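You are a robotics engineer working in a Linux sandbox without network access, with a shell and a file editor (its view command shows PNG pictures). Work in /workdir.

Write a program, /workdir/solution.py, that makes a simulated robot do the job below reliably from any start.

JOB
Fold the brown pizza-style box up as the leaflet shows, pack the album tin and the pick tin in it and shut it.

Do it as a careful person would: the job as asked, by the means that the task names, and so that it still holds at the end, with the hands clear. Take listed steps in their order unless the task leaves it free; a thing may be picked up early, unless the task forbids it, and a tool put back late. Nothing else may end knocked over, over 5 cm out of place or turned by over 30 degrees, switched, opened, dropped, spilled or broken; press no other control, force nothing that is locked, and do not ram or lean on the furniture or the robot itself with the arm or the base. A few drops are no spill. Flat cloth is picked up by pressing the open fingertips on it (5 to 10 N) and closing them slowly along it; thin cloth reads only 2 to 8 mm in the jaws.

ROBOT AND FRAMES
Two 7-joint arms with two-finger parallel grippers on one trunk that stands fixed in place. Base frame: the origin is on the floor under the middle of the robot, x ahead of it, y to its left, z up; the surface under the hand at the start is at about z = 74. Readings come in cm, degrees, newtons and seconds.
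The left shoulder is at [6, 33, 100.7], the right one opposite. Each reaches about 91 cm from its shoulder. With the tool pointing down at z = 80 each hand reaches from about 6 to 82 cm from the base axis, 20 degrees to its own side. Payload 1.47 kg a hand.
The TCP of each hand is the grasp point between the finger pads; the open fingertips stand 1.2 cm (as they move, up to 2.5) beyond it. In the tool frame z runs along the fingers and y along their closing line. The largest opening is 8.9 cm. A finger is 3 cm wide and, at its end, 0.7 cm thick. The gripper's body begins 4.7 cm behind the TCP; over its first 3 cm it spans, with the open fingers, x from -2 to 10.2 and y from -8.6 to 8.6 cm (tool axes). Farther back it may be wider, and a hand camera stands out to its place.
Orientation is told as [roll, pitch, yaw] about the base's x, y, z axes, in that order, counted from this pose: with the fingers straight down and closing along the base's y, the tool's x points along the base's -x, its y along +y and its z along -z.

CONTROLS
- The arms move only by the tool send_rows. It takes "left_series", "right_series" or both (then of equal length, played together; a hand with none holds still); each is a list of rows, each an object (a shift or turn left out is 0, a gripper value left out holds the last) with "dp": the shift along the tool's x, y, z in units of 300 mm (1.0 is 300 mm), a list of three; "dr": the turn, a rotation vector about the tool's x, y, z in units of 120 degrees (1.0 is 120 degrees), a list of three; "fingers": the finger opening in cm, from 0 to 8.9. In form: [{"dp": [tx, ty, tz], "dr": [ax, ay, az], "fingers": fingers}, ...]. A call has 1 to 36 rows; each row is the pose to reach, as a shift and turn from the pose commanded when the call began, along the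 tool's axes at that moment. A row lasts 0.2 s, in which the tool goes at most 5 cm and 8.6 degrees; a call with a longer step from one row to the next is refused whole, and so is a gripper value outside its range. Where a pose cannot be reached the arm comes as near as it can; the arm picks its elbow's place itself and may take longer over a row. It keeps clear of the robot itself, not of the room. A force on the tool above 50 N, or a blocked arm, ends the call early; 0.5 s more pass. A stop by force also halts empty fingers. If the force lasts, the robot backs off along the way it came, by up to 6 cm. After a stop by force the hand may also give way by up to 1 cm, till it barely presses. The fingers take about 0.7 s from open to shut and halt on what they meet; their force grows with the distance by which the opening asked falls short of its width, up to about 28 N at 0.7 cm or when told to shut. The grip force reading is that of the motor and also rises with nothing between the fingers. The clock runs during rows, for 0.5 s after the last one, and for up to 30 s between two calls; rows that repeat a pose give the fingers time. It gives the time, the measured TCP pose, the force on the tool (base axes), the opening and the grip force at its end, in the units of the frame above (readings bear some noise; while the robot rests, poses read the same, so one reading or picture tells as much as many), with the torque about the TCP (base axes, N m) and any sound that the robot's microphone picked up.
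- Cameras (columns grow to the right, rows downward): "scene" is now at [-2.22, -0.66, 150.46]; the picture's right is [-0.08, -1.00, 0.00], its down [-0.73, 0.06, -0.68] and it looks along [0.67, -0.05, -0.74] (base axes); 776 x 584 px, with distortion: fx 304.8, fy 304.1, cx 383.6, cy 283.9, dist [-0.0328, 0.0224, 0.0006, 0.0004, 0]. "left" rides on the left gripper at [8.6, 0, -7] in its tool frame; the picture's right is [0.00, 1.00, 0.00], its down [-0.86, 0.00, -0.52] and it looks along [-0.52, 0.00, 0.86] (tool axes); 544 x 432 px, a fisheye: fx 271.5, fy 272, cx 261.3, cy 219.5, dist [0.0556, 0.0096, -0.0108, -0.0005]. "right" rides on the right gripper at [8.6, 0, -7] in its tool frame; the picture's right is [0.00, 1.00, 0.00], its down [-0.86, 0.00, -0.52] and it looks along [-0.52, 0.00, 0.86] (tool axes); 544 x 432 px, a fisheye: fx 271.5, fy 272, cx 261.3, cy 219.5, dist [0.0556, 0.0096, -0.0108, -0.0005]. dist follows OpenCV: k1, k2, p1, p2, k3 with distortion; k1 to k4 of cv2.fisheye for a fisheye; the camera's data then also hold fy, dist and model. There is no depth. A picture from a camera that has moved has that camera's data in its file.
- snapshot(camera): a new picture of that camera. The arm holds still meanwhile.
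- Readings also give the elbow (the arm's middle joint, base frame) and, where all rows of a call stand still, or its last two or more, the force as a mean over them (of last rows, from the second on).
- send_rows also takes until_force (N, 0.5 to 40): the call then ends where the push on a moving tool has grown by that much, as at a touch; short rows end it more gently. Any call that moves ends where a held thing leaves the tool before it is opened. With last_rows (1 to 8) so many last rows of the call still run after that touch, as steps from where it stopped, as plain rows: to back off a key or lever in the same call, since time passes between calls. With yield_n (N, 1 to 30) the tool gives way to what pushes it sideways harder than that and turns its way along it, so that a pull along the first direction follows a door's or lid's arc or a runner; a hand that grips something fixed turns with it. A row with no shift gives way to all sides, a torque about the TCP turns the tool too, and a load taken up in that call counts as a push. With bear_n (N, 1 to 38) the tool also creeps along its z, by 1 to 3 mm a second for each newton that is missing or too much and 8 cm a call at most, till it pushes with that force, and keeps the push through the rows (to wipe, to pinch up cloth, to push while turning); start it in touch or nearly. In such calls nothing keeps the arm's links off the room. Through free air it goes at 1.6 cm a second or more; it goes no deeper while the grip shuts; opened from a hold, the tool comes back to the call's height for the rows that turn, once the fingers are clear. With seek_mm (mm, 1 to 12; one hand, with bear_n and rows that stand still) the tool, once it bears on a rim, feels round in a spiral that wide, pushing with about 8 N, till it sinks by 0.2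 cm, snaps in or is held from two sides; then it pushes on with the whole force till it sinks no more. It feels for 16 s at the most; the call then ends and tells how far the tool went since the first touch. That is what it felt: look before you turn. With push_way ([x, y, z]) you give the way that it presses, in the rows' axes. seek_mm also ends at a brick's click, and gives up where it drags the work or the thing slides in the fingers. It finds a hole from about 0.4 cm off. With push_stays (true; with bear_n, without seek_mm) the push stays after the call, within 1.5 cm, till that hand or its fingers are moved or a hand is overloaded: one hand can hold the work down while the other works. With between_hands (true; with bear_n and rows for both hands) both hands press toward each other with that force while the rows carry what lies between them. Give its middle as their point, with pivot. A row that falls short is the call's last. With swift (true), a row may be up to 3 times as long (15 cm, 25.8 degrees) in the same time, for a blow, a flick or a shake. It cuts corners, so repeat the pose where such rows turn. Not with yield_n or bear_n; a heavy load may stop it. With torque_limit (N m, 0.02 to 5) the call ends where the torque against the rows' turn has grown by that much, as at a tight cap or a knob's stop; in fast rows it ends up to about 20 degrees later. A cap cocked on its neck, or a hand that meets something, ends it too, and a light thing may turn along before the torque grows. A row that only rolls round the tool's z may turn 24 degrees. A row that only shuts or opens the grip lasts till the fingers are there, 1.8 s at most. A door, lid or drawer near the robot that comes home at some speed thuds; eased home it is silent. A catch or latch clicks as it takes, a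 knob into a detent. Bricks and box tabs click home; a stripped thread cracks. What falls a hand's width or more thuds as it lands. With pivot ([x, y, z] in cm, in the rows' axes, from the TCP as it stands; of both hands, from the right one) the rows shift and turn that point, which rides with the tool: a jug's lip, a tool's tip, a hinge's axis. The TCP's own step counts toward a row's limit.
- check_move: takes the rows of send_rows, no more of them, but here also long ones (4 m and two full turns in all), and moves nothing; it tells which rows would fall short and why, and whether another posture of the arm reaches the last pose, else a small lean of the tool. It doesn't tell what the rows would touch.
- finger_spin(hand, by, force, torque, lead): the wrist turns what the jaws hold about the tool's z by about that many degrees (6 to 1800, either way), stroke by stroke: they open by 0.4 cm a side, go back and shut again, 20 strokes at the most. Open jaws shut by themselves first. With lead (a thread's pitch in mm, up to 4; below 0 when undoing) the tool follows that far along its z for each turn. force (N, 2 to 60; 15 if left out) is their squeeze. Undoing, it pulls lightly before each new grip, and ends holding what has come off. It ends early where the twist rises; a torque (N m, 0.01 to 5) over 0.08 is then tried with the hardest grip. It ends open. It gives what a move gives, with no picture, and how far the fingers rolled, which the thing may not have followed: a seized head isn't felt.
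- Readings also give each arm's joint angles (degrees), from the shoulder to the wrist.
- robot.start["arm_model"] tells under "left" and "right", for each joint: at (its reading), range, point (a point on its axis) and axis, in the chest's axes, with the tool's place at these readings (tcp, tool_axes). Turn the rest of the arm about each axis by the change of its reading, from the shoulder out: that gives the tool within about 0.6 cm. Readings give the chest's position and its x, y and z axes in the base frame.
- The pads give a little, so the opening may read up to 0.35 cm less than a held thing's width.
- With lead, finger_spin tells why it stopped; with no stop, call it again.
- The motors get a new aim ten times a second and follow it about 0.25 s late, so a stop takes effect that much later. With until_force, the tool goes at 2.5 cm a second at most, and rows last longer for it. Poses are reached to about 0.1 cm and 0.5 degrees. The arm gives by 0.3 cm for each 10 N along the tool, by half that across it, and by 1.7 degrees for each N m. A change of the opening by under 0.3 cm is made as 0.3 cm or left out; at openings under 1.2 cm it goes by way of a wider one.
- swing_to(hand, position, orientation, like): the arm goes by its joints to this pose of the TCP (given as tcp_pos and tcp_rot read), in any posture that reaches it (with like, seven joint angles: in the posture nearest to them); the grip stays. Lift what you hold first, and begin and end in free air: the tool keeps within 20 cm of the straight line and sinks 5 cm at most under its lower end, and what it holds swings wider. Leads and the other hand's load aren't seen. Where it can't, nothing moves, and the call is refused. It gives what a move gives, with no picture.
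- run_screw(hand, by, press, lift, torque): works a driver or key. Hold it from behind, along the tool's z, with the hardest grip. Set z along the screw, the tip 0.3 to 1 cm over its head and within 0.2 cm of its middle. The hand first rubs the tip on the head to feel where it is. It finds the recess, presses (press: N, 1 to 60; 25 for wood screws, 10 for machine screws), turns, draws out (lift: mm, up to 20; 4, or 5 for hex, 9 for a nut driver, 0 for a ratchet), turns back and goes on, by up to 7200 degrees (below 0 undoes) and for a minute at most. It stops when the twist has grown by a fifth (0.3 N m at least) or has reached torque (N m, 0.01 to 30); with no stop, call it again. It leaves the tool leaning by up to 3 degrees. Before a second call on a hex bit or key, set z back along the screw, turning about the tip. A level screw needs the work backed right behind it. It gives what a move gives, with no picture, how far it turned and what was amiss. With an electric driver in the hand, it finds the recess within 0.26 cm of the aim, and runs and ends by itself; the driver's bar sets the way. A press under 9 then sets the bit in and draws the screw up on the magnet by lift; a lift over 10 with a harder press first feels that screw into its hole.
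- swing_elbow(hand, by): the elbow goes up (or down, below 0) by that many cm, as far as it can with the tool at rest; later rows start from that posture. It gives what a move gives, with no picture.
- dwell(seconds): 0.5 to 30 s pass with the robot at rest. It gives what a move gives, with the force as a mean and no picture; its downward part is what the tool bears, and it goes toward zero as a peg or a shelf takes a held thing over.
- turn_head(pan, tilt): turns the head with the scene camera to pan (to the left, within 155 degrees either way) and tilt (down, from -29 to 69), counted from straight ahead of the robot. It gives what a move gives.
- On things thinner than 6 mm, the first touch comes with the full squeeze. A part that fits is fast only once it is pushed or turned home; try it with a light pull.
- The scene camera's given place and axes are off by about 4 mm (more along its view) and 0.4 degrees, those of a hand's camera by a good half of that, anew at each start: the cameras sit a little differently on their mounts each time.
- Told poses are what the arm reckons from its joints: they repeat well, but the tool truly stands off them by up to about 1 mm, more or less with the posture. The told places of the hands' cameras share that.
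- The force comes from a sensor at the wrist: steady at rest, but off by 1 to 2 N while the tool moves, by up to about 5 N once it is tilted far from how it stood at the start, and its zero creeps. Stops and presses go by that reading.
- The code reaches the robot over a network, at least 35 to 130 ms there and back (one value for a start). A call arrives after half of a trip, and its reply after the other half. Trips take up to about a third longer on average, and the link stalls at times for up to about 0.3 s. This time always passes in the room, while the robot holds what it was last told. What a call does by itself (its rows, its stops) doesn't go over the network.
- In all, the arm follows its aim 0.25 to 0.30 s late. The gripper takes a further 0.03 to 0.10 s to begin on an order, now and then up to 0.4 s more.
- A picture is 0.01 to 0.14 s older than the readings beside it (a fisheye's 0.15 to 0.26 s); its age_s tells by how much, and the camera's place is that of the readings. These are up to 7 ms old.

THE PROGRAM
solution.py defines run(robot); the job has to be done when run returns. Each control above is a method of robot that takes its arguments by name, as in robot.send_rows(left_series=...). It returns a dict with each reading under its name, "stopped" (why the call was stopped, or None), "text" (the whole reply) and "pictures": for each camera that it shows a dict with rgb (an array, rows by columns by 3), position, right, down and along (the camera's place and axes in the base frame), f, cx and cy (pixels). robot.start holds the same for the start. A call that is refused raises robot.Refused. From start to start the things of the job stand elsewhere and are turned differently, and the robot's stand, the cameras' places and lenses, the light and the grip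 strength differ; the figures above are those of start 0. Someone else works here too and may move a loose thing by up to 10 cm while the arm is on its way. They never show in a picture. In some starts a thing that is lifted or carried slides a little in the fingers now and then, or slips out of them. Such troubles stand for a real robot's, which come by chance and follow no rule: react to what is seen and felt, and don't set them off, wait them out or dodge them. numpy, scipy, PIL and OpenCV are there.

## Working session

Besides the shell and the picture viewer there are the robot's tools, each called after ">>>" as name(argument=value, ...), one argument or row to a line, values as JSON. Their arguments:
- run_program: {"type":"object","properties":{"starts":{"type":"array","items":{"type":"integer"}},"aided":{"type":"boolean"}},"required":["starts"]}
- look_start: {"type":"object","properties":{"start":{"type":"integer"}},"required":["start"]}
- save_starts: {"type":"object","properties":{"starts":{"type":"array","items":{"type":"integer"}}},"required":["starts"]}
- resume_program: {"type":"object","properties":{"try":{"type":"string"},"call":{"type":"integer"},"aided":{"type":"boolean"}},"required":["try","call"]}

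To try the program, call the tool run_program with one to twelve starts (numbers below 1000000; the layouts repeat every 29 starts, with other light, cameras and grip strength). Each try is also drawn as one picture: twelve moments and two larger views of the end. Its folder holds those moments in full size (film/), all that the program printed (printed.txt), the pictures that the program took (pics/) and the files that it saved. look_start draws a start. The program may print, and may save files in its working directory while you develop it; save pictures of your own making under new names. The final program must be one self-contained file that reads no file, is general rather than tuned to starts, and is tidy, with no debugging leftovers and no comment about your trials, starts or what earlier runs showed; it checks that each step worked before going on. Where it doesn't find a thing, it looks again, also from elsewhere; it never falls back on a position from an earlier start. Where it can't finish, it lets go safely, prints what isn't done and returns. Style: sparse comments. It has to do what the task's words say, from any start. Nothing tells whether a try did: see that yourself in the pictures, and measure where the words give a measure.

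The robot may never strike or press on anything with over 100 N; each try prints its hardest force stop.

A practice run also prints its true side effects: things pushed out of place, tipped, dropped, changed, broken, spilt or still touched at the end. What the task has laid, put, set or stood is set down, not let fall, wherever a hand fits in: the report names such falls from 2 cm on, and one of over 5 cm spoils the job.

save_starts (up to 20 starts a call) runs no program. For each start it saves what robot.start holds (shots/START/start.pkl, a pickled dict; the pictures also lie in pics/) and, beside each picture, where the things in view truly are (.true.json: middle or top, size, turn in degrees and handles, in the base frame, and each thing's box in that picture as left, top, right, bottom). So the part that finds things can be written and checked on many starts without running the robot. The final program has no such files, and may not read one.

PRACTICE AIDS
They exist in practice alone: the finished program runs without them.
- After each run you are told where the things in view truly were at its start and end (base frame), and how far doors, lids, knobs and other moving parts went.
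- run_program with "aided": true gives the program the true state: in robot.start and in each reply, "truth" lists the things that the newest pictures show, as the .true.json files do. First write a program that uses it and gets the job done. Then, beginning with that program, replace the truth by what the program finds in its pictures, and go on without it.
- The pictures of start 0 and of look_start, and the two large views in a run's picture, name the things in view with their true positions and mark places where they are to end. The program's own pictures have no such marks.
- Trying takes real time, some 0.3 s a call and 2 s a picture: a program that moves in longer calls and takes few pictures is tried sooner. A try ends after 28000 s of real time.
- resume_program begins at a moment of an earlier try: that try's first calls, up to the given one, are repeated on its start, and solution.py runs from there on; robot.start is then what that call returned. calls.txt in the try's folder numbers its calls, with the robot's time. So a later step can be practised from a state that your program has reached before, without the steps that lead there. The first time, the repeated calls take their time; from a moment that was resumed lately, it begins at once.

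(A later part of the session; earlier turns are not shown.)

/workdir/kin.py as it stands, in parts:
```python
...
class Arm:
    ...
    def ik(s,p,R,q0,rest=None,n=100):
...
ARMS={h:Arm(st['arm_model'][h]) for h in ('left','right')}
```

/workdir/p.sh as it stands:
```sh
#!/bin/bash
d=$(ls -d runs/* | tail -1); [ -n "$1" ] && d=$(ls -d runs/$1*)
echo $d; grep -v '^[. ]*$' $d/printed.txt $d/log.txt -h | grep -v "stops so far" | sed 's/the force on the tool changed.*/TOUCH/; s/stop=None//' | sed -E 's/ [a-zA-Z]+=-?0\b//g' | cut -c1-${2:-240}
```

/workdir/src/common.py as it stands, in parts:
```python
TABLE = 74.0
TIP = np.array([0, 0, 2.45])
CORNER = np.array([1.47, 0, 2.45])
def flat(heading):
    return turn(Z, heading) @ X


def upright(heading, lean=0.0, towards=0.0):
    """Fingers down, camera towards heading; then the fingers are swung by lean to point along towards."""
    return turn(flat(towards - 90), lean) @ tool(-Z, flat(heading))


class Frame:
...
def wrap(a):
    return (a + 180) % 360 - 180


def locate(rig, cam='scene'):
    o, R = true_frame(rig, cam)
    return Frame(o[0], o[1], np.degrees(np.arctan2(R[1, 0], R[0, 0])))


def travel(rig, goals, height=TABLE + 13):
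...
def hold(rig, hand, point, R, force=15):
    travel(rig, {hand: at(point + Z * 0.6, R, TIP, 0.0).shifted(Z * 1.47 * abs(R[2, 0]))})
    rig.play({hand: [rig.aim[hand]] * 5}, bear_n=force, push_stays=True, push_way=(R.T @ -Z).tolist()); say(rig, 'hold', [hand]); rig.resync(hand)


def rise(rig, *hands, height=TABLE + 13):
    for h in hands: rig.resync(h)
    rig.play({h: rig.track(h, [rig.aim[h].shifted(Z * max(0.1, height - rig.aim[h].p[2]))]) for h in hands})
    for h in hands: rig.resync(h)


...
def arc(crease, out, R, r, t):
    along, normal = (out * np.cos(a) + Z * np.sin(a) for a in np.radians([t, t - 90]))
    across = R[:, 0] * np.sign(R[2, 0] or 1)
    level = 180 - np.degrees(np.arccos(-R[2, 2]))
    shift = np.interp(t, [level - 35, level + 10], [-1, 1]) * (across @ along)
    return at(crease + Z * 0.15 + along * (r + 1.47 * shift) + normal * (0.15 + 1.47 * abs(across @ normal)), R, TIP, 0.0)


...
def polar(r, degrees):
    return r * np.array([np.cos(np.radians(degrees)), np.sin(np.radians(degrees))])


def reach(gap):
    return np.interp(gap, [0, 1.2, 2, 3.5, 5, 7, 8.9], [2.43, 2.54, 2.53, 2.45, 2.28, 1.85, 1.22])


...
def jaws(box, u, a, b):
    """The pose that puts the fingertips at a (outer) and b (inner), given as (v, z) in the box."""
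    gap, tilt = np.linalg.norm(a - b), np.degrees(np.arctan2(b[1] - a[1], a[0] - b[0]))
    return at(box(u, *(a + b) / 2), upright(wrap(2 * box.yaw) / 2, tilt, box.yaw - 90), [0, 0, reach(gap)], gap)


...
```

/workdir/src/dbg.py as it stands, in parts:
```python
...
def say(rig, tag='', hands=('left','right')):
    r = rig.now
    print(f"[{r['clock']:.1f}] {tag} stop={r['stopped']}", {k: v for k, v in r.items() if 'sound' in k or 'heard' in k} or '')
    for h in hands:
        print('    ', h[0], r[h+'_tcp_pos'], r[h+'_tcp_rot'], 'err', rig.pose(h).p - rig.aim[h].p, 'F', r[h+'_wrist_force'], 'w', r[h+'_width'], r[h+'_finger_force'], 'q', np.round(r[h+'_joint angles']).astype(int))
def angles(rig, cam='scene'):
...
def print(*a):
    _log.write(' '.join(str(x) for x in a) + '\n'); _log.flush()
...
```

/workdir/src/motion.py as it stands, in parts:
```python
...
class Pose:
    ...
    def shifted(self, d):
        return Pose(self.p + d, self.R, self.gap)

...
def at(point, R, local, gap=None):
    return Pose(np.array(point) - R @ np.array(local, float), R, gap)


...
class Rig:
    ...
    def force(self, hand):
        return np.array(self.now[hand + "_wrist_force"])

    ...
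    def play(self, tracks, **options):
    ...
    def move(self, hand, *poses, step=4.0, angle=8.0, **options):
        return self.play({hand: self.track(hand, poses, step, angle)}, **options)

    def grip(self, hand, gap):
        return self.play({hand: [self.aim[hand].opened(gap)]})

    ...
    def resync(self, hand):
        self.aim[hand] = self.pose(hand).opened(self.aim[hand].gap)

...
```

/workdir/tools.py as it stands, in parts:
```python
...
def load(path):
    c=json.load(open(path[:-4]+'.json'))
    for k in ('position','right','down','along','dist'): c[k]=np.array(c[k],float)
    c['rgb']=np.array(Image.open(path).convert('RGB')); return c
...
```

View /workdir/start0/pics/000_scene.png

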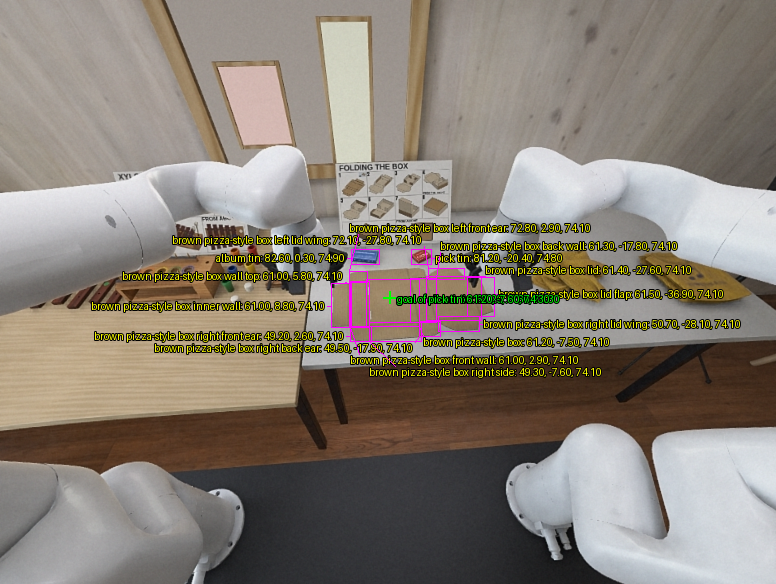

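```bash
cd /workdir && ls shots/0 shots/0/pics; python3 -c "
import json,numpy as np,glob
for s in range(29):
    f=sorted(glob.glob(f'shots/{s}/pics/*scene*.true.json')+glob.glob(f'shots/{s}/*scene*.true.json'))[0]
    T=json.load(open(f))
    if isinstance(T,dict): T=T.get('things',T)
    if s==0: print([t for t in T if 'tin' in t['name']][:3])
    o=f'{s:2d} '
    for t in T:
        if t['name'] in('album tin','pick tin'):
            c=t['centre']; d=min(np.hypot(c[0]-6,c[1]-33),np.hypot(c[0]-6,c[1]+33))
            o+=f\"{t['name'][:5]} {c[0]:.0f},{c[1]:.0f} yaw {t['yaw']:.0f} d={d:.0f} | \"
        if t['name']=='brown pizza-style box': o+=f\"box {t['centre'][:2]} {t['yaw']:.0f} | \"
    print(o)
"; cat kin.py | head -60
```

```text
shots/0:
pics
start.pkl

shots/0/pics:
000_left.json
000_left.png
000_left.true.json
000_right.json
000_right.png
000_right.true.json
000_scene.json
000_scene.png
000_scene.true.json
[{'name': 'album tin', 'centre': [82.6, 0.3, 74.9], 'size': [9.4, 5.4, 1.8], 'yaw': -102.0, 'tilt': 0, 'foot_top_z': [74.0, 75.8], 'box': [351, 249, 379, 264]}, {'name': 'pick tin', 'centre': [81.2, -20.4, 74.8], 'size': [6.0, 4.4, 1.6], 'yaw': 120.0, 'tilt': 0, 'foot_top_z': [74.0, 75.6], 'box': [411, 249, 431, 264]}]
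 0 box [61.2, -7.5] -179 | album 83,0 yaw -102 d=83 | pick  81,-20 yaw 120 d=76 | 
 1 box [64.0, -14.0] 10 | album 82,-6 yaw -106 d=81 | pick  81,-29 yaw 108 d=75 | 
 2 box [60.5, -24.9] -180 | album 81,-18 yaw 1 d=77 | pick  82,-29 yaw -151 d=76 | 
 3 box [61.3, 4.5] 175 | album 82,6 yaw 75 d=81 | pick  82,-5 yaw 71 d=81 | 
 4 box [59.3, -16.6] 170 | album 80,3 yaw 77 d=80 | pick  83,-15 yaw 39 d=79 | 
 5 box [59.0, 8.6] 162 | album 84,17 yaw 34 d=79 | pick  72,-17 yaw -112 d=68 | 
 6 box [58.1, -1.9] -163 | album 76,20 yaw 56 d=72 | pick  78,7 yaw -119 d=77 | 
 7 box [62.6, -21.5] 176 | album 76,2 yaw -112 d=77 | pick  82,-26 yaw -25 d=77 | 
 8 box [54.1, -2.6] -15 | album 82,12 yaw -82 d=78 | pick  81,-16 yaw 15 d=77 | 
 9 box [61.8, -2.5] -179 | album 82,7 yaw -105 d=81 | pick  82,-6 yaw -146 d=80 | 
10 box [61.1, 16.5] -168 | album 82,14 yaw -86 d=78 | pick  84,3 yaw -90 d=84 | 
11 box [56.8, -1.6] -175 | album 82,1 yaw -128 d=82 | pick  80,-10 yaw -124 d=78 | 
12 box [61.2, 1.5] -178 | album 82,3 yaw 105 d=82 | pick  83,-19 yaw 115 d=78 | 
13 box [61.5, -9.6] -166 | album 83,-2 yaw -90 d=83 | pick  82,-12 yaw 87 d=79 | 
14 box [60.4, -6.2] 10 | album 81,13 yaw 0 d=77 | pick  83,-8 yaw -82 d=81 | 
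15 box [56.5, 2.1] 164 | album 80,-17 yaw 64 d=75 | pick  82,11 yaw -177 d=79 | 
16 box [58.1, -3.7] 167 | album 79,18 yaw -78 d=75 | pick  81,-4 yaw -99 d=80 | 
17 box [59.5, 15.8] -164 | album 82,8 yaw 11 d=80 | pick  83,-14 yaw -50 d=79 | 
18 box [63.4, -25.7] 149 | album 72,-1 yaw -56 d=73 | pick  83,-18 yaw -120 d=78 | 
19 box [59.2, -11.5] -164 | album 79,4 yaw -4 d=79 | pick  82,-10 yaw -26 d=79 | 
20 box [56.7, -8.1] -2 | album 82,-3 yaw -3 d=81 | pick  82,6 yaw 101 d=81 | 
21 box [59.9, -16.5] 175 | album 73,8 yaw -120 d=72 | pick  81,-24 yaw 57 d=75 | 
22 box [60.7, -24.2] -147 | album 77,-5 yaw -69 d=76 | pick  82,-17 yaw 131 d=78 | 
23 box [62.7, -7.5] -173 | album 80,16 yaw -86 d=76 | pick  83,-6 yaw 27 d=81 | 
24 box [58.9, -10.8] 165 | album 80,11 yaw -82 d=77 | pick  83,-20 yaw 133 d=78 | 
25 box [49.3, 13.9] 162 | album 74,34 yaw -129 d=68 | pick  76,10 yaw -137 d=73 | 
26 box [58.1, -16.4] -143 | album 74,6 yaw 22 d=73 | pick  77,-5 yaw 107 d=76 | 
27 box [57.1, -9.1] -12 | album 79,-11 yaw -37 d=77 | pick  78,-32 yaw -29 d=72 | 
28 box [60.8, -21.7] -1 | album 82,-2 yaw 30 d=81 | pick  83,-25 yaw 45 d=77 | 
import numpy as np, pickle
from scipy.spatial.transform import Rotation
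class Arm:
    def __init__(s, model, chest=(0,0,100.7)):
        s.at=np.array(model['at']); s.lim=np.array(model['range']); s.pt=np.array(model['point'])+chest; s.ax=np.array(model['axis']); s.ax/=np.linalg.norm(s.ax,axis=1)[:,None]
        s.tcp=np.array(model['tcp'])+chest; s.R=np.array(model['tool_axes']).T
    def fk(s,q):
        R=np.eye(3); t=np.zeros(3); P=[];A=[]
        for i in range(7):
            P.append(R@s.pt[i]+t); A.append(R@s.ax[i])
            Q=Rotation.from_rotvec(s.ax[i]*np.radians(q[i]-s.at[i])).as_matrix()
            t=t+R@(s.pt[i]-Q@s.pt[i]); R=R@Q
        return R@s.tcp+t,R@s.R,np.array(P),np.array(A)
    def ik(s,p,R,q0,rest=None,n=100):
        q=np.array(q0,float)
        for it in range(n):
            pp,RR,P,A=s.fk(q)
            e=np.r_[p-pp,20*Rotation.from_matrix(R@RR.T).as_rotvec()]
            J=np.vstack([np.cross(A,pp-P).T,20*A.T])
            Ji=J.T@np.linalg.inv(J@J.T+1.0*np.eye(6))
            d=Ji@e
            if rest is not None and it<n-10: d+=(np.eye(7)-Ji@J)@np.radians(np.array(rest)-q)*np.array([1,1,1,1,1,1,1])*.1
            d*=min(1,.3/max(abs(d).max(),1e-9))
            q=np.clip(q+np.degrees(d),s.lim[:,0],s.lim[:,1])
        return q,np.linalg.norm(e)
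st=pickle.load(open('/workdir/shots/0/start.pkl','rb'))
ARMS={h:Arm(st['arm_model'][h]) for h in ('left','right')}
```

```bash
cd /workdir && cat > k2.py <<'E'
import numpy as np
exec(open('src/motion.py').read()); exec(open('src/common.py').read())
from kin import ARMS
A=ARMS['left']
for d in (66,68,70,72,74,76,78,80,82,84,86):
    az=-np.degrees(np.arcsin(28/d)); p=np.array([6,33,0])+flat(az)*d; p[2]=74.4
    o=f'{d} '
    for lean in (0,10,20,25,30,35,40,45,50,55):
        q=at(p,upright(az,lean,az),TIP)
        j,e=A.ik(q.p,q.R,[20,50,0,60,0,60,0],n=150)
        o+=f'| {lean}: '+(f'j4={j[3]:.0f}' if e<.1 else f'x{e:.1f}')
    print(o)
E
python3 k2.py
```

```text
66 | 0: j4=75| 10: j4=91| 20: j4=103| 25: j4=108| 30: j4=112| 35: j4=115| 40: j4=118| 45: j4=120| 50: j4=121| 55: j4=121
68 | 0: j4=66| 10: j4=84| 20: j4=98| 25: j4=103| 30: j4=107| 35: j4=110| 40: j4=113| 45: j4=115| 50: j4=116| 55: j4=116
70 | 0: j4=55| 10: j4=77| 20: j4=91| 25: j4=97| 30: j4=102| 35: j4=105| 40: j4=108| 45: j4=110| 50: j4=111| 55: j4=111
72 | 0: j4=37| 10: j4=69| 20: j4=85| 25: j4=91| 30: j4=96| 35: j4=100| 40: j4=103| 45: j4=105| 50: j4=106| 55: j4=107
74 | 0: x1.4| 10: j4=58| 20: j4=78| 25: j4=84| 30: j4=90| 35: j4=94| 40: j4=97| 45: j4=100| 50: j4=101| 55: j4=101
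76 | 0: x2.9| 10: j4=44| 20: j4=69| 25: j4=77| 30: j4=83| 35: j4=88| 40: j4=91| 45: j4=94| 50: j4=95| 55: j4=96
78 | 0: x4.3| 10: x0.9| 20: j4=59| 25: j4=68| 30: j4=75| 35: j4=81| 40: j4=85| 45: j4=88| 50: j4=89| 55: j4=90
80 | 0: x5.8| 10: x2.5| 20: j4=45| 25: j4=58| 30: j4=67| 35: j4=73| 40: j4=78| 45: j4=81| 50: j4=83| 55: j4=84
82 | 0: x7.3| 10: x4.1| 20: x0.8| 25: j4=44| 30: j4=56| 35: j4=64| 40: j4=69| 45: j4=73| 50: j4=75| 55: j4=77
84 | 0: x8.8| 10: x5.6| 20: x2.6| 25: x0.9| 30: j4=40| 35: j4=52| 40: j4=59| 45: j4=64| 50: j4=67| 55: j4=68
86 | 0: x10.3| 10: x7.2| 20: x4.3| 25: x2.8| 30: x1.2| 35: j4=30| 40: j4=46| 45: j4=53| 50: j4=57| 55: j4=59
```

```bash
cd /workdir && cat > e6.py <<'E'

SHOW = ('album tin', 'pick tin')
SHOULDER = {'left': np.array([6, 33, TABLE]), 'right': np.array([6, -33, TABLE])}

def tin_truth(rig, name, cam='scene'):
    for t in angles(rig, cam):
        if t['name'] == name:
            return Frame(*t['centre'][:2], t['yaw'])

def pull(rig, hand, tin, height):
    side = np.sign(SHOULDER[hand][1])
    goal = np.array([69.5, side * max(13, side * tin.o[1]), TABLE])
    way = tin.o - SHOULDER[hand]
    heading = np.degrees(np.arctan2(way[1], way[0]))
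    R = upright(heading, 38, heading)
    q = at(tin.o + Z * (height + 0.5), R, [-1.47, 0, 2.5], 2.0)
    travel(rig, {hand: q}); say(rig, 'over', [hand])
    down = (R.T @ -Z).tolist()
    rig.play({hand: [q] * 3}, bear_n=4, push_way=down); say(rig, 'pressed', [hand]); rig.resync(hand)
    rig.move(hand, rig.aim[hand].shifted(goal - tin.o), step=1.2, bear_n=4, push_way=down); say(rig, 'pulled', [hand])
    rise(rig, hand)

def pack(rig, hand, tin, box, u, v, width):
    heading = wrap(2 * tin.yaw) / 2
    travel(rig, {hand: at(tin.o + Z * 0.3, upright(heading), [0, 0, reach(width)], 8.5)})
    rig.grip(hand, 0); say(rig, 'gripped', [hand])
    rise(rig, hand); rig.robot.dwell(seconds=1); say(rig, 'lifted', [hand])
    final = box.yaw + 90 * np.sign(heading)
    q = at(box(u, v, 0.8), upright(final), [0, 0, reach(width)])
    travel(rig, {hand: q}); 
    rig.move(hand, q.shifted(-Z * 0.5), step=0.3, until_force=3); say(rig, 'set', [hand])
    rig.grip(hand, width + 1)
    rise(rig, hand); angles(rig, hand)

def on_flap(box, lid, flap, d):
    p = np.array([7.6, 5.45]) + polar(14.3, 90 + lid) + polar(d, 90 + lid + flap) + polar(0.15, lid + flap)
    return box(0, -p[0], p[1])

def run(robot):
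    rig = Rig(robot)
    box = locate(rig, 'left')
    rig.move('right', Pose([50, -35, 98], upright(0)))
    for name, hand, h, w, u, v in (('album tin', 'left', 1.8, 5.4, -3.4, -0.8), ('pick tin', 'right', 1.6, 4.4, 4.0, -2)):
        tin = tin_truth(rig, name)
        pull(rig, hand, tin, h)
        tin = tin_truth(rig, name, hand)
        pack(rig, hand, tin, box, u, v, w)
        rig.move(hand, Pose([50, SHOULDER[hand][1], 98], upright(0)))
    box = locate(rig)
    close(rig, box)

def close(rig, box):
    R = upright(box.yaw - 90, 40, box.yaw + 90)
    crease, hinge = box(0, -7.6), box(0, -7.6, 5.3)
    a = arc(crease, -box.v, R, 17.5, 25)
    travel(rig, {'right': a.shifted(-box.v * 7)}, TABLE + 20)
    L = upright(box.yaw + 90, 45, box.yaw - 90)
    hold(rig, 'left', box(0, 7.35 - 1.04, 5.4), L, 10)
    rig.move('right', a, *[arc(crease, -box.v, R, 17.5, t) for t in range(30, 91, 10)], step=2); angles(rig, 'left')
    rig.move('right', *[arc(hinge, -box.v, R, 12.2 - t / 13, 90 + t) for t in range(10, 51, 10)], step=1); say(rig, 'half'); angles(rig, 'left')
    rig.resync('left')
    L = upright(box.yaw + 90, 25, box.yaw - 90)
    tuck = lambda l, f, d=2.3: at(on_flap(box, l, f, d), L, [-1.47, 0, 2.43], 0)
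    rig.move('left', rig.aim['left'].shifted(Z * 1 + box.v * 3), step=1); say(rig, 'alone'); angles(rig, 'left')
    rig.move('left', tuck(50, 50).shifted(box.v * 6 + Z * 2), tuck(50, 50).shifted(Z * 2))
    rig.move('left', tuck(50, 50), tuck(56, 65), step=0.6); say(rig, 'taken'); angles(rig, 'left')
    stop = at(box(0, -7.8, 2.5), upright(box.yaw - 90), [-1.47, 0, 2.43], 0)
    rig.move('right', rig.aim['right'].shifted(-box.v * 9), stop.shifted(-box.v * 2)); angles(rig, 'left')
    rig.move('right', stop, step=0.7); say(rig, 'backed'); angles(rig, 'left')
    for l, f in ((60, 80), (64, 92), (67, 101), (71, 102), (76, 100)):
        rig.move('left', tuck(l, f), step=0.4); print(l, f, rig.force('left'), rig.force('right')); angles(rig, 'left')
    rig.robot.dwell(seconds=3)
    rig.move('left', rig.aim['left'].shifted(box.v * 1.5), step=0.4); angles(rig, 'left')
    rig.move('left', rig.aim['left'].shifted(Z * 6)); angles(rig, 'left')
    rig.move('left', at(box(0, 5, 10), L, CORNER, 0))
    rig.move('left', at(box(0, 5, 5.3), L, CORNER, 0), step=0.5, until_force=10); say(rig, 'home'); angles(rig, 'left')
    rig.robot.dwell(seconds=6)
    rig.resync('left'); rig.move('left', rig.aim['left'].shifted(Z * 2), step=0.3); angles(rig, 'left')
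    rig.move('right', stop.shifted(-box.v * 3), step=0.5); angles(rig, 'left')
    rise(rig, 'left', 'right', height=TABLE + 20)
    for k in range(3): rig.robot.dwell(seconds=10); angles(rig, 'left')
E
cat src/motion.py src/dbg.py src/common.py e6.py > solution.py
```

```text
(no output)
```

>>> resume_program(
  try="036_start0",
  call=297,
  aided=true,
)

```text
start 0: the program ran to its end; ended at 617 s after 83 calls; force stops 0; side effects: none; picture: runs/037_start0/film.png
truly, at the start (base frame, cm): brown pizza-style box middle [61.2, -7.5, 74.1], turned -179.0 degrees; album tin middle [82.6, 0.3, 74.9], turned -102.0 degrees; brown pizza-style box inside top [61.2, -7.6, 74.3], turned -179.0 degrees; pick tin middle [81.2, -20.4, 74.8], turned 120.0 degrees; brown pizza-style box right lid wing middle [50.7, -28.1, 74.1], turned to 0.0 degrees (shut 90.0, open 0.0); brown pizza-style box right back ear middle [49.5, -17.9, 74.1], turned to 0.0 degrees (shut 90.0, open 0.0); brown pizza-style box right front ear middle [49.2, 2.6, 74.1], turned to -0.0 degrees (shut 90.0, open 0.0); brown pizza-style box lid middle [61.4, -27.6, 74.1], turned to 0.0 degrees (shut 90.0, open 0.0); brown pizza-style box inner wall middle [61.0, 8.8, 74.1], turned to -0.0 degrees (shut 90.0, open 0.0); brown pizza-style box wall top middle [61.0, 5.8, 74.1], turned to -0.0 degrees (shut 90.0, open 0.0); brown pizza-style box lid flap middle [61.5, -36.9, 74.1], turned to 0.0 degrees (shut 90.0, open 0.0); brown pizza-style box front wall middle [61.0, 2.9, 74.1], turned to -0.0 degrees (shut 90.0, open 0.0); brown pizza-style box back wall middle [61.3, -17.8, 74.1], turned to -0.0 degrees (shut 90.0, open 0.0); brown pizza-style box right side middle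 [49.3, -7.6, 74.1], turned to -0.0 degrees (shut 90.0, open 0.0); brown pizza-style box left lid wing middle [72.1, -27.8, 74.1], turned to 0.0 degrees (shut 90.0, open 0.0); brown pizza-style box left front ear middle [72.8, 2.9, 74.1], turned to -0.0 degrees (shut 90.0, open 0.0)
truly, at the end (base frame, cm): brown pizza-style box middle [53.8, 2.6, 74.1], turned 174.0 degrees; album tin middle [50.1, 2.0, 75.2], turned -96.0 degrees; brown pizza-style box inside top [53.8, 2.4, 74.3], turned 174.0 degrees; pick tin middle [64.7, -13.1, 74.8], turned 108.0 degrees; brown pizza-style box lid flap middle [53.0, -5.7, 93.7], turned to 54.2 degrees (shut 90.0, open 0.0); brown pizza-style box lid middle [52.7, -8.0, 85.4], turned to 43.3 degrees (shut 90.0, open 0.0); brown pizza-style box right lid wing middle [44.3, -5.1, 85.6], turned to 91.9 degrees (shut 90.0, open 0.0); brown pizza-style box left lid wing middle [61.5, -6.9, 85.6], turned to 92.0 degrees (shut 90.0, open 0.0); brown pizza-style box wall top middle [54.6, 9.9, 79.5], turned to 81.8 degrees (shut 90.0, open 0.0); brown pizza-style box inner wall middle [54.6, 9.5, 76.9], turned to 97.3 degrees (shut 90.0, open 0.0); brown pizza-style box front wall middle [54.6, 10.2, 76.8], turned to 89.5 degrees (shut 90.0, open 0.0); brown pizza-style box back wall middle [52.8, -6.8, 76.2], turned to 50.1 degrees (shut 90.0, open 0.0); brown pizza-style box left side middle [63.0, 1.6, 76.8], turned to 88.8 degrees (shut 90.0, open 0.0); brown pizza-style box right side middle [44.7, 3.5, 76.8], turned to 88.8 degrees (shut 90.0, open 0.0); brown pizza-style box left back ear middle [59.3, -5.3, 76.9], turned to 91.5 degrees (shut 90.0, open 0.0); brown pizza-style box right back ear middle [46.8, -3.8, 76.9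], turned to 94.3 degrees (shut 90.0, open 0.0)
truly, parts that move: brown pizza-style box right lid wing turns from 90 (shut) to 0 (open) degrees: 0 at the start, 0 to 156.2 on the way, 91.9 at the end; brown pizza-style box right back ear turns from 90 (shut) to 0 (open) degrees: 0 at the start, 0 to 160.7 on the way, 94.3 at the end; brown pizza-style box right front ear turns from 90 (shut) to 0 (open) degrees: -0 at the start, -0 to 89.9 on the way, 89.6 at the end; brown pizza-style box lid turns from 90 (shut) to 0 (open) degrees: 0 at the start, -1.3 to 75.3 on the way, 43.3 at the end; brown pizza-style box inner wall turns from 90 (shut) to 0 (open) degrees: -0 at the start, -0 to 99.4 on the way, 97.3 at the end; brown pizza-style box wall top turns from 90 (shut) to 0 (open) degrees: -0 at the start, -0 to 81.8 on the way, 81.8 at the end; brown pizza-style box lid flap turns from 90 (shut) to 0 (open) degrees: 0 at the start, 0 to 98.2 on the way, 54.2 at the end; brown pizza-style box front wall turns from 90 (shut) to 0 (open) degrees: -0 at the start, -0 to 90.3 on the way, 89.5 at the end
```

```bash
cd /workdir && ./p.sh | sed 's/ FW=90//; s/ IW=9[0-9]//; s/ WT=8[0-9]//'
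```

```text
runs/037_start0
   TRUTH BOX [53.5, -0.1, 74.1] 180.0 t0 BW=40 FLAP=50 album tin [82.6, 0.3, 74.9] -102.0 t0 lbe=92 lfe=90 ls=89 pick tin [81.2, -20.4, 74.8] 120.0 t0 rbe=95 rfe=90 rs=89
   TRUTH BOX [53.5, -0.1, 74.1] 180.0 t0 BW=40 FLAP=50 album tin [82.6, 0.3, 74.9] -102.0 t0 lbe=92 lfe=90 ls=89 pick tin [81.2, -20.4, 74.8] 120.0 t0 rbe=95 rfe=90 rs=89
[479.4] over  
     l [82.37, 0.45, 79.28] [-0.2, 38.0, 156.9] err [0.12 0.   0.1 ] F [-0.2, 0.0, -1.5] w 2.04 0.1 q [21 68  4 56 -8 18  5]
[480.5] pressed  
     l [82.35, 0.43, 78.78] [-0.1, 38.2, 156.9] err [ 0.1  -0.02 -0.4 ] F [-1.3, 0.6, 2.2] w 2.04 0.0 q [21 69  4 56 -8 18  5]
[484.3] pulled  
     l [69.37, 13.0, 78.76] [-0.1, 38.6, 156.9] err [ 0.12 -0.13 -0.02] F [1.4, -0.9, 2.8] w 2.04 0.6 q [  9  39   7 113 -12 -11   2]
   TRUTH BOX [53.5, -0.1, 74.1] 180.0 t0 FLAP=50 album tin [69.5, 12.9, 74.9] -103.0 t0 lbe=92 lfe=90 ls=89 pick tin [81.2, -20.4, 74.8] 120.0 t0 rlw=92
[491.3] gripped  
     l [69.56, 12.81, 76.5] [0.0, 0.0, -102.9] err [ 0.06 -0.09  0.01] F [-0.6, 0.0, -0.4] w 5.41 28.0 q [ 27  54 -15  72  14  56  88]
[493.2] lifted  
     l [69.55, 12.87, 86.83] [0.0, 0.0, -102.9] err [0. 0. 0.] F [-0.3, 0.0, -0.9] w 5.41 28.0 q [ 28  46 -16  67  12  68  88]
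[499.2] set stop=stopped in row 2 (left hand): TOUCH
     l [50.09, -0.9, 76.82] [-0.1, 0.0, -90.1] err [0. 0. 0.] F [-0.8, 0.2, 0.2] w 5.41 27.8 q [ 51  33 -14 108  12  41 120]
   TRUTH BOX [53.5, -0.1, 74.1] 180.0 t0 BW=40 FLAP=50 album tin [50.0, -0.8, 75.2] -90.0 t0 lbe=92 lfe=90 ls=89 pick tin [81.2, -20.4, 74.8] 120.0 t0 rbe=95 rfe=90 rlw=92 rs=89
   TRUTH BOX [53.5, -0.1, 74.1] 180.0 t0 FLAP=50 album tin [50.0, -0.8, 75.2] -90.0 t0 llw=92 pick tin [81.2, -20.4, 74.8] 120.0 t0 rfe=90 rlw=92
[507.4] SHORT  
     r [80.72, -20.21, 78.91] [-0.2, 37.9, -170.1] err [-0.1   0.25 -0.07] F [1.4, -0.7, 0.3] w 2.01 0.1 q [ 16  52  -5  86  23   4 -19]
[508.2] over  
     r [80.8, -20.41, 79.01] [-0.2, 37.9, -170.6] err [-0.02  0.05  0.03] F [1.5, -0.8, 0.5] w 2.01 0.1 q [ 16  52  -5  86  23   4 -18]
[509.4] pressed  
     r [80.87, -20.47, 78.49] [-0.1, 38.1, -170.6] err [ 0.05 -0.01 -0.49] F [1.0, -0.7, 3.6] w 2.01 0.1 q [ 16  53  -5  85  23   4 -18]
[511.9] pulled  
     r [69.14, -20.45, 78.48] [-0.1, 38.1, -170.6] err [-0.03  0.02 -0.01] F [2.3, -0.9, 2.7] w 2.01 0.4 q [ 12  37   4 117  25 -13 -21]
   TRUTH BOX [52.0, 0.5, 74.1] 171.0 t0 BW=34 FLAP=50 LID=-1 album tin [48.4, 0.3, 75.2] -99.0 t0 lbe=92 llw=92 ls=89 pick tin [69.5, -20.4, 74.8] 120.0 t0 rbe=95 rlw=92
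[518.4] gripped  
     r [69.56, -20.41, 76.66] [-0.1, 0.1, 119.8] err [ 0.06 -0.01  0.01] F [1.4, -0.7, 0.4] w 4.39 28.1 q [ 36  55 -36  78  34  58  54]
[520.3] lifted  
     r [69.59, -20.39, 87.03] [-0.1, 0.1, 119.8] err [0. 0. 0.] F [1.5, -0.8, 0.2] w 4.39 27.1 q [ 37  47 -40  74  31  69  56]
[523.7] SHORT stop=stopped in row 6 (right hand): the held thing left the tool; the commanded pose is now the measured one {'heard': 'thud'}
     r [59.86, -5.63, 86.91] [0.2, 0.0, 95.6] err [0. 0. 0.] F [1.5, -1.0, 0.0] w 0.0 21.5 q [ 61  40 -45  89  30  64  93]
[526.5] set  
     r [57.5, -2.16, 76.78] [0.2, 0.1, 90.0] err [ 0.   -0.06  0.13] F [1.6, -0.9, 0.6] w 0.0 21.4 q [ 62  48 -39  93  36  53 100]
   TRUTH BOX [53.7, 0.2, 74.1] 173.0 t0 BW=34 FLAP=50 LID=-1 album tin [49.9, -0.1, 75.2] -97.0 t0 lbe=92 llw=92 ls=89 pick tin [64.7, -13.1, 74.8] 108.0 t0 rbe=95 rlw=92 rs=89
   TRUTH BOX [53.7, 0.2, 74.1] 173.0 t0 BW=34 FLAP=50 LID=-1 album tin [49.9, -0.1, 75.2] -97.0 t0 llw=92 pick tin [64.7, -13.1, 74.8] 108.0 t0 rlw=92
[540.9] hold  
     l [54.68, 8.1, 82.44] [0.4, -45.4, -97.4] err [ 0.01 -0.08 -0.33] F [-4.5, 1.8, 11.1] w 0.0 21.9 q [ 29  28 -19 113  68  60  48]
   TRUTH BOX [53.7, 0.2, 74.1] 173.0 t0 BW=87 FLAP=50 LID=6 album tin [50.0, -0.2, 75.2] -97.0 t0 lbe=92 llw=92 ls=89 pick tin [64.7, -13.1, 74.8] 108.0 t0 rbe=95 rlw=92 rs=89
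[547.9] half  
     l [54.71, 8.12, 82.44] [0.4, -45.3, -97.4] err [0.03 0.02 0.  ] F [-3.5, 1.3, 9.2] w 0.0 22.5 q [ 29  28 -19 113  68  60  48]
     r [53.45, -2.11, 87.37] [0.1, -39.9, 83.0] err [ 0.02 -0.08  0.03] F [2.3, -2.3, 1.3] w 0.0 21.6 q [ 67  24 -48 119  77  52  67]
   TRUTH BOX [53.7, 0.2, 74.1] 173.0 t0 BW=90 FLAP=50 LID=49 album tin [50.0, -0.2, 75.2] -97.0 t0 lbe=92 llw=92 ls=89 pick tin [64.7, -13.1, 74.8] 108.0 t0 rbe=95 rlw=92 rs=89
[549.3] alone  
     l [54.96, 11.13, 82.8] [0.0, -45.0, -97.0] err [-0.11  0.03 -0.64] F [-0.9, 0.4, -1.5] w 0.0 21.6 q [ 27  27 -20 114  66  63  48]
     r [53.4, -2.07, 87.37] [0.1, -39.9, 83.1] err [-0.03 -0.04  0.03] F [1.3, -1.6, 1.8] w 0.0 21.8 q [ 67  23 -48 119  77  52  67]
   TRUTH BOX [53.8, 0.3, 74.1] 173.0 t0 BW=90 FLAP=50 LID=49 album tin [50.0, -0.1, 75.2] -97.0 t0 lbe=92 llw=92 ls=89 pick tin [64.7, -13.1, 74.8] 108.0 t0 rbe=94 rlw=92 rs=89
[553.3] taken  
     l [54.65, 8.85, 87.33] [-0.2, -24.9, -96.7] err [-0.09  0.05 -0.64] F [-0.4, 0.3, 0.2] w 0.0 22.1 q [ 39  19 -22 113  41  52  75]
     r [53.42, -2.07, 87.34] [0.1, -39.9, 83.0] err [-0.01 -0.04  0.  ] F [1.6, -1.1, 0.5] w 0.0 22.5 q [ 67  24 -48 119  77  52  67]
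   TRUTH BOX [53.6, -0.1, 74.1] 173.0 t0 BW=90 FLAP=62 LID=59 album tin [49.9, -0.5, 75.2] -97.0 t0 lbe=92 llw=92 ls=89 pick tin [64.7, -13.1, 74.8] 108.0 t0 rbe=94 rlw=92 rs=89
   TRUTH BOX [53.6, -0.2, 74.1] 173.0 t0 BW=90 FLAP=60 LID=59 album tin [49.9, -0.6, 75.2] -97.0 t0 lbe=92 llw=92 ls=89 pick tin [64.7, -13.1, 74.8] 108.0 t0 rbe=94 rlw=92 rs=89
[556.9] backed  
     l [54.66, 8.96, 87.39] [-0.2, -24.8, -96.6] err [-0.08  0.16 -0.58] F [-0.3, 2.1, 0.8] w 0.0 22.4 q [ 39  19 -22 113  41  52  75]
     r [52.63, -9.12, 78.92] [-0.2, 0.0, 82.7] err [ 0.05 -0.12 -0.01] F [0.8, -3.7, 1.4] w 0.0 21.8 q [ 77  40 -55 113  44  50  95]
   TRUTH BOX [53.7, 0.2, 74.1] 173.0 t0 BW=90 FLAP=68 LID=58 album tin [50.0, -0.2, 75.2] -97.0 t0 lbe=92 llw=92 ls=89 pick tin [64.7, -13.1, 74.8] 108.0 t0 rbe=94 rlw=92 rs=89
60 80 [-0.2  2.7  1. ] [ 1.2 -3.6  1.2]
   TRUTH BOX [53.7, 0.2, 74.1] 173.0 t0 BW=90 FLAP=82 LID=62 album tin [50.0, -0.2, 75.2] -97.0 t0 lbe=92 llw=92 ls=89 pick tin [64.7, -13.1, 74.8] 108.0 t0 rbe=94 rlw=92 rs=89
64 92 [-0.5  3.8  1. ] [ 1.  -3.9  1.1]
   TRUTH BOX [53.7, 0.2, 74.1] 173.0 t0 BW=90 FLAP=90 LID=67 album tin [50.0, -0.2, 75.2] -97.0 t0 lbe=92 llw=92 ls=89 pick tin [64.7, -13.1, 74.8] 108.0 t0 rbe=94 rlw=92 rs=89
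67 101 [0.3 4.1 0.7] [ 0.9 -4.1  1.3]
   TRUTH BOX [53.7, 0.2, 74.1] 173.0 t0 BW=90 FLAP=96 LID=70 album tin [50.0, -0.2, 75.2] -97.0 t0 lbe=92 llw=92 ls=89 pick tin [64.7, -13.1, 74.8] 108.0 t0 rbe=94 rlw=92 rs=89
71 102 [0.1 3.8 2.3] [ 0.9 -4.2  1.2]
   TRUTH BOX [53.7, 0.2, 74.1] 173.0 t0 BW=90 FLAP=97 LID=72 album tin [50.0, -0.2, 75.2] -97.0 t0 lbe=92 llw=92 ls=89 pick tin [64.7, -13.1, 74.8] 108.0 t0 rbe=94 rlw=92 rs=89
76 100 [-0.7  2.7  1.8] [ 1.  -4.   1.1]
   TRUTH BOX [53.7, 0.2, 74.1] 173.0 t0 BW=90 FLAP=98 LID=75 album tin [50.0, -0.2, 75.2] -97.0 t0 lbe=92 llw=92 ls=89 pick tin [64.7, -13.1, 74.8] 108.0 t0 rbe=94 rlw=92 rs=89
   TRUTH BOX [53.7, 0.6, 74.1] 173.0 t0 BW=87 FLAP=82 LID=75 album tin [50.0, 0.2, 75.2] -97.0 t0 lbe=92 llw=92 ls=89 pick tin [64.7, -13.1, 74.8] 108.0 t0 rbe=94 rlw=92 rs=89
   TRUTH BOX [53.8, 2.6, 74.1] 174.0 t0 BW=68 FLAP=57 LID=47 album tin [50.1, 2.0, 75.2] -96.0 t0 lbe=92 llw=92 ls=89 pick tin [64.7, -13.1, 74.8] 108.0 t0 rbe=94 rlw=92 rs=89
[573.3] home  
     l [54.17, 4.94, 81.44] [-0.2, -24.9, -96.7] err [-0.1   0.07 -0.7 ] F [-0.9, 0.4, -0.8] w 0.0 21.5 q [ 40  27 -18 112  48  46  72]
     r [52.62, -9.03, 78.91] [-0.1, -0.2, 82.8] err [ 0.04 -0.03 -0.02] F [1.5, -1.3, 0.8] w 0.0 22.7 q [ 77  40 -55 113  44  50  95]
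   TRUTH BOX [53.8, 2.6, 74.1] 174.0 t0 BW=67 FLAP=57 LID=48 album tin [50.1, 2.0, 75.2] -96.0 t0 lbe=92 llw=92 ls=89 pick tin [64.7, -13.1, 74.8] 108.0 t0 rbe=94 rlw=92 rs=89
   TRUTH BOX [53.8, 2.6, 74.1] 174.0 t0 BW=67 FLAP=54 LID=49 album tin [50.1, 2.0, 75.2] -96.0 t0 lbe=92 llw=92 ls=89 pick tin [64.7, -13.1, 74.8] 108.0 t0 rbe=94 rlw=92 rs=89
   TRUTH BOX [53.8, 2.6, 74.1] 174.0 t0 BW=55 FLAP=54 LID=46 album tin [50.1, 2.0, 75.2] -96.0 t0 lbe=92 llw=92 ls=89 pick tin [64.7, -13.1, 74.8] 108.0 t0 rbe=94 rlw=92 rs=89
   TRUTH BOX [53.8, 2.6, 74.1] 174.0 t0 BW=50 FLAP=54 LID=43 album tin [50.1, 2.0, 75.2] -96.0 t0 lbe=92 llw=92 ls=89 pick tin [64.7, -13.1, 74.8] 108.0 t0 rbe=94 rlw=92 rs=89
   TRUTH BOX [53.8, 2.6, 74.1] 174.0 t0 BW=50 FLAP=54 LID=43 album tin [50.1, 2.0, 75.2] -96.0 t0 lbe=92 llw=92 ls=89 pick tin [64.7, -13.1, 74.8] 108.0 t0 rbe=94 rlw=92 rs=89
   TRUTH BOX [53.8, 2.6, 74.1] 174.0 t0 BW=50 FLAP=54 LID=43 album tin [50.1, 2.0, 75.2] -96.0 t0 lbe=92 llw=92 ls=89 pick tin [64.7, -13.1, 74.8] 108.0 t0 rbe=94 rlw=92 rs=89
```

```bash
cd /workdir && grep -n " 549\.\| 547\.9" runs/037_start0/calls.txt; python3 - <<'E'
s=open('e6.py').read()
i=s.index('def run(robot)')
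s=s[:i]+'''
def vz(lid, flap, d):
    p = np.array([7.6, 5.45]) + polar(14.3, 90 + lid) + polar(d, 90 + lid + flap) + polar(0.15, lid + flap)
    return p * [-1, 1]

def run(robot):
    rig = Rig(robot)
    box = locate(rig, 'left')
    gap = 4.0
    def tuck(l, f, d=2.3):
        a = vz(l, f, d)
        return jaws(box, 0, a, a + polar(gap, 158))
    def press(l, tilt):
        b = (np.array([7.6, 5.45]) + polar(10.8, 90 + l) + polar(0.15, l)) * [-1, 1]
        return jaws(box, 0, b - polar(gap, 180 - tilt), b)
    rig.move('left', rig.aim['left'].shifted(box.v * 8 + Z * 4), tuck(50, 50).shifted(box.v * 10 + Z * 2), tuck(50, 50).shifted(Z * 2)); say(rig, 'above')
    rig.move('left', tuck(50, 50), tuck(56, 65), step=0.6); say(rig, 'taken'); angles(rig, 'left')
    stop = at(box(0, -7.8, 2.5), upright(box.yaw - 90), [-1.47, 0, 2.43], 0)
    rig.move('right', rig.aim['right'].shifted(-box.v * 9), stop.shifted(-box.v * 2)); angles(rig, 'left')
    rig.move('right', stop, step=0.7); say(rig, 'backed'); angles(rig, 'left')
    for l, f in ((60, 80), (64, 92), (67, 101), (71, 102), (75, 101)):
        rig.move('left', tuck(l, f), step=0.4); print(l, f, rig.force('left'), rig.force('right')); angles(rig, 'left')
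    for l, t in ((79, 21), (82, 14), (85, 8), (88, 1), (90.5, -5)):
        rig.move('left', press(l, t), step=0.4); print(l, t, rig.force('left'), rig.force('right')); angles(rig, 'left')
    rig.robot.dwell(seconds=8)
    for l in (88, 85, 80):
        rig.move('left', press(l, -5), step=0.2); print(l, rig.force('left'), rig.force('right')); angles(rig, 'left')
    rise(rig, 'left', height=TABLE + 20); angles(rig, 'left')
    rig.move('right', stop.shifted(-box.v * 3), step=0.3); angles(rig, 'left')
    rise(rig, 'left', 'right', height=TABLE + 20)
    for k in range(3): rig.robot.dwell(seconds=10); angles(rig, 'left')
'''
open('e7.py','w').write(s.replace("SHOW = ('album tin', 'pick tin')",""))
E
cat src/motion.py src/dbg.py src/common.py e7.py > solution.py
```

```text
340:340 547.9 s send_rows
341:341 547.9 s snapshot
342:342 549.3 s send_rows
343:343 549.4 s snapshot
```

>>> resume_program(
  try="037_start0",
  call=343,
  aided=true,
)

```text
start 0: the program ran to its end; ended at 623 s after 46 calls; force stops 2, the hardest at 50 N; side effects: mailer flap is still touched; picture: runs/038_start0/film.png
truly, at the start (base frame, cm): brown pizza-style box middle [61.2, -7.5, 74.1], turned -179.0 degrees; album tin middle [82.6, 0.3, 74.9], turned -102.0 degrees; brown pizza-style box inside top [61.2, -7.6, 74.3], turned -179.0 degrees; pick tin middle [81.2, -20.4, 74.8], turned 120.0 degrees; brown pizza-style box right lid wing middle [50.7, -28.1, 74.1], turned to 0.0 degrees (shut 90.0, open 0.0); brown pizza-style box right back ear middle [49.5, -17.9, 74.1], turned to 0.0 degrees (shut 90.0, open 0.0); brown pizza-style box right front ear middle [49.2, 2.6, 74.1], turned to -0.0 degrees (shut 90.0, open 0.0); brown pizza-style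 box lid middle [61.4, -27.6, 74.1], turned to 0.0 degrees (shut 90.0, open 0.0); brown pizza-style box inner wall middle [61.0, 8.8, 74.1], turned to -0.0 degrees (shut 90.0, open 0.0); brown pizza-style box wall top middle [61.0, 5.8, 74.1], turned to -0.0 degrees (shut 90.0, open 0.0); brown pizza-style box lid flap middle [61.5, -36.9, 74.1], turned to 0.0 degrees (shut 90.0, open 0.0); brown pizza-style box front wall middle [61.0, 2.9, 74.1], turned to -0.0 degrees (shut 90.0, open 0.0); brown pizza-style box back wall middle [61.3, -17.8, 74.1], turned to -0.0 degrees (shut 90.0, open 0.0); brown pizza-style box right side middle [49.3, -7.6, 74.1], turned to -0.0 degrees (shut 90.0, open 0.0); brown pizza-style box left lid wing middle [72.1, -27.8, 74.1], turned to 0.0 degrees (shut 90.0, open 0.0); brown pizza-style box left front ear middle [72.8, 2.9, 74.1], turned to -0.0 degrees (shut 90.0, open 0.0)
truly, at the end (base frame, cm): brown pizza-style box middle [56.4, 21.4, 74.1], turned 171.0 degrees; album tin middle [53.3, 22.9, 75.2], turned -99.0 degrees; brown pizza-style box inside top [56.3, 21.3, 74.3], turned 171.0 degrees; pick tin middle [61.4, 22.8, 75.1], turned 85.0 degrees; brown pizza-style box lid flap middle [53.6, 4.3, 93.1], turned to 41.0 degrees (shut 90.0, open 0.0); brown pizza-style box lid middle [54.1, 7.4, 84.8], turned to 2.2 degrees (shut 90.0, open 0.0); brown pizza-style box right lid wing middle [45.9, 10.4, 86.1], turned to 91.8 degrees (shut 90.0, open 0.0); brown pizza-style box left lid wing middle [62.9, 7.6, 86.1], turned to 92.0 degrees (shut 90.0, open 0.0); brown pizza-style box wall top middle [57.5, 28.7, 79.5], turned to 81.9 degrees (shut 90.0, open 0.0); brown pizza-style box back wall middle [54.9, 12.4, 76.4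], turned to 57.2 degrees (shut 90.0, open 0.0); brown pizza-style box left back ear middle [61.4, 13.3, 76.9], turned to 90.9 degrees (shut 90.0, open 0.0); brown pizza-style box right back ear middle [49.1, 15.4, 76.9], turned to 93.7 degrees (shut 90.0, open 0.0); brown pizza-style box inner wall middle [57.5, 28.3, 76.9], turned to 97.2 degrees (shut 90.0, open 0.0); brown pizza-style box left side middle [65.5, 20.0, 76.8], turned to 88.8 degrees (shut 90.0, open 0.0); brown pizza-style box right side middle [47.3, 22.9, 76.8], turned to 88.8 degrees (shut 90.0, open 0.0); brown pizza-style box front wall middle [57.6, 29.0, 76.8], turned to 89.5 degrees (shut 90.0, open 0.0)
truly, parts that move: brown pizza-style box right lid wing turns from 90 (shut) to 0 (open) degrees: 0 at the start, 0 to 91.9 on the way, 91.8 at the end; brown pizza-style box right back ear turns from 90 (shut) to 0 (open) degrees: 0 at the start, 0 to 94.7 on the way, 93.7 at the end; brown pizza-style box right front ear turns from 90 (shut) to 0 (open) degrees: -0 at the start, -0 to -0 on the way, -0 at the end; brown pizza-style box lid turns from 90 (shut) to 0 (open) degrees: 0 at the start, -1.5 to 4.3 on the way, 2.2 at the end; brown pizza-style box inner wall turns from 90 (shut) to 0 (open) degrees: -0 at the start, -0 to 97.6 on the way, 97.2 at the end; brown pizza-style box wall top turns from 90 (shut) to 0 (open) degrees: -0 at the start, -0 to 81.9 on the way, 81.9 at the end; brown pizza-style box lid flap turns from 90 (shut) to 0 (open) degrees: 0 at the start, 0 to 60.4 on the way, 41 at the end; brown pizza-style box front wall turns from 90 (shut) to 0 (open) degrees: -0 at the start, -0 to 89.5 on the way, 89.5 at the end
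```

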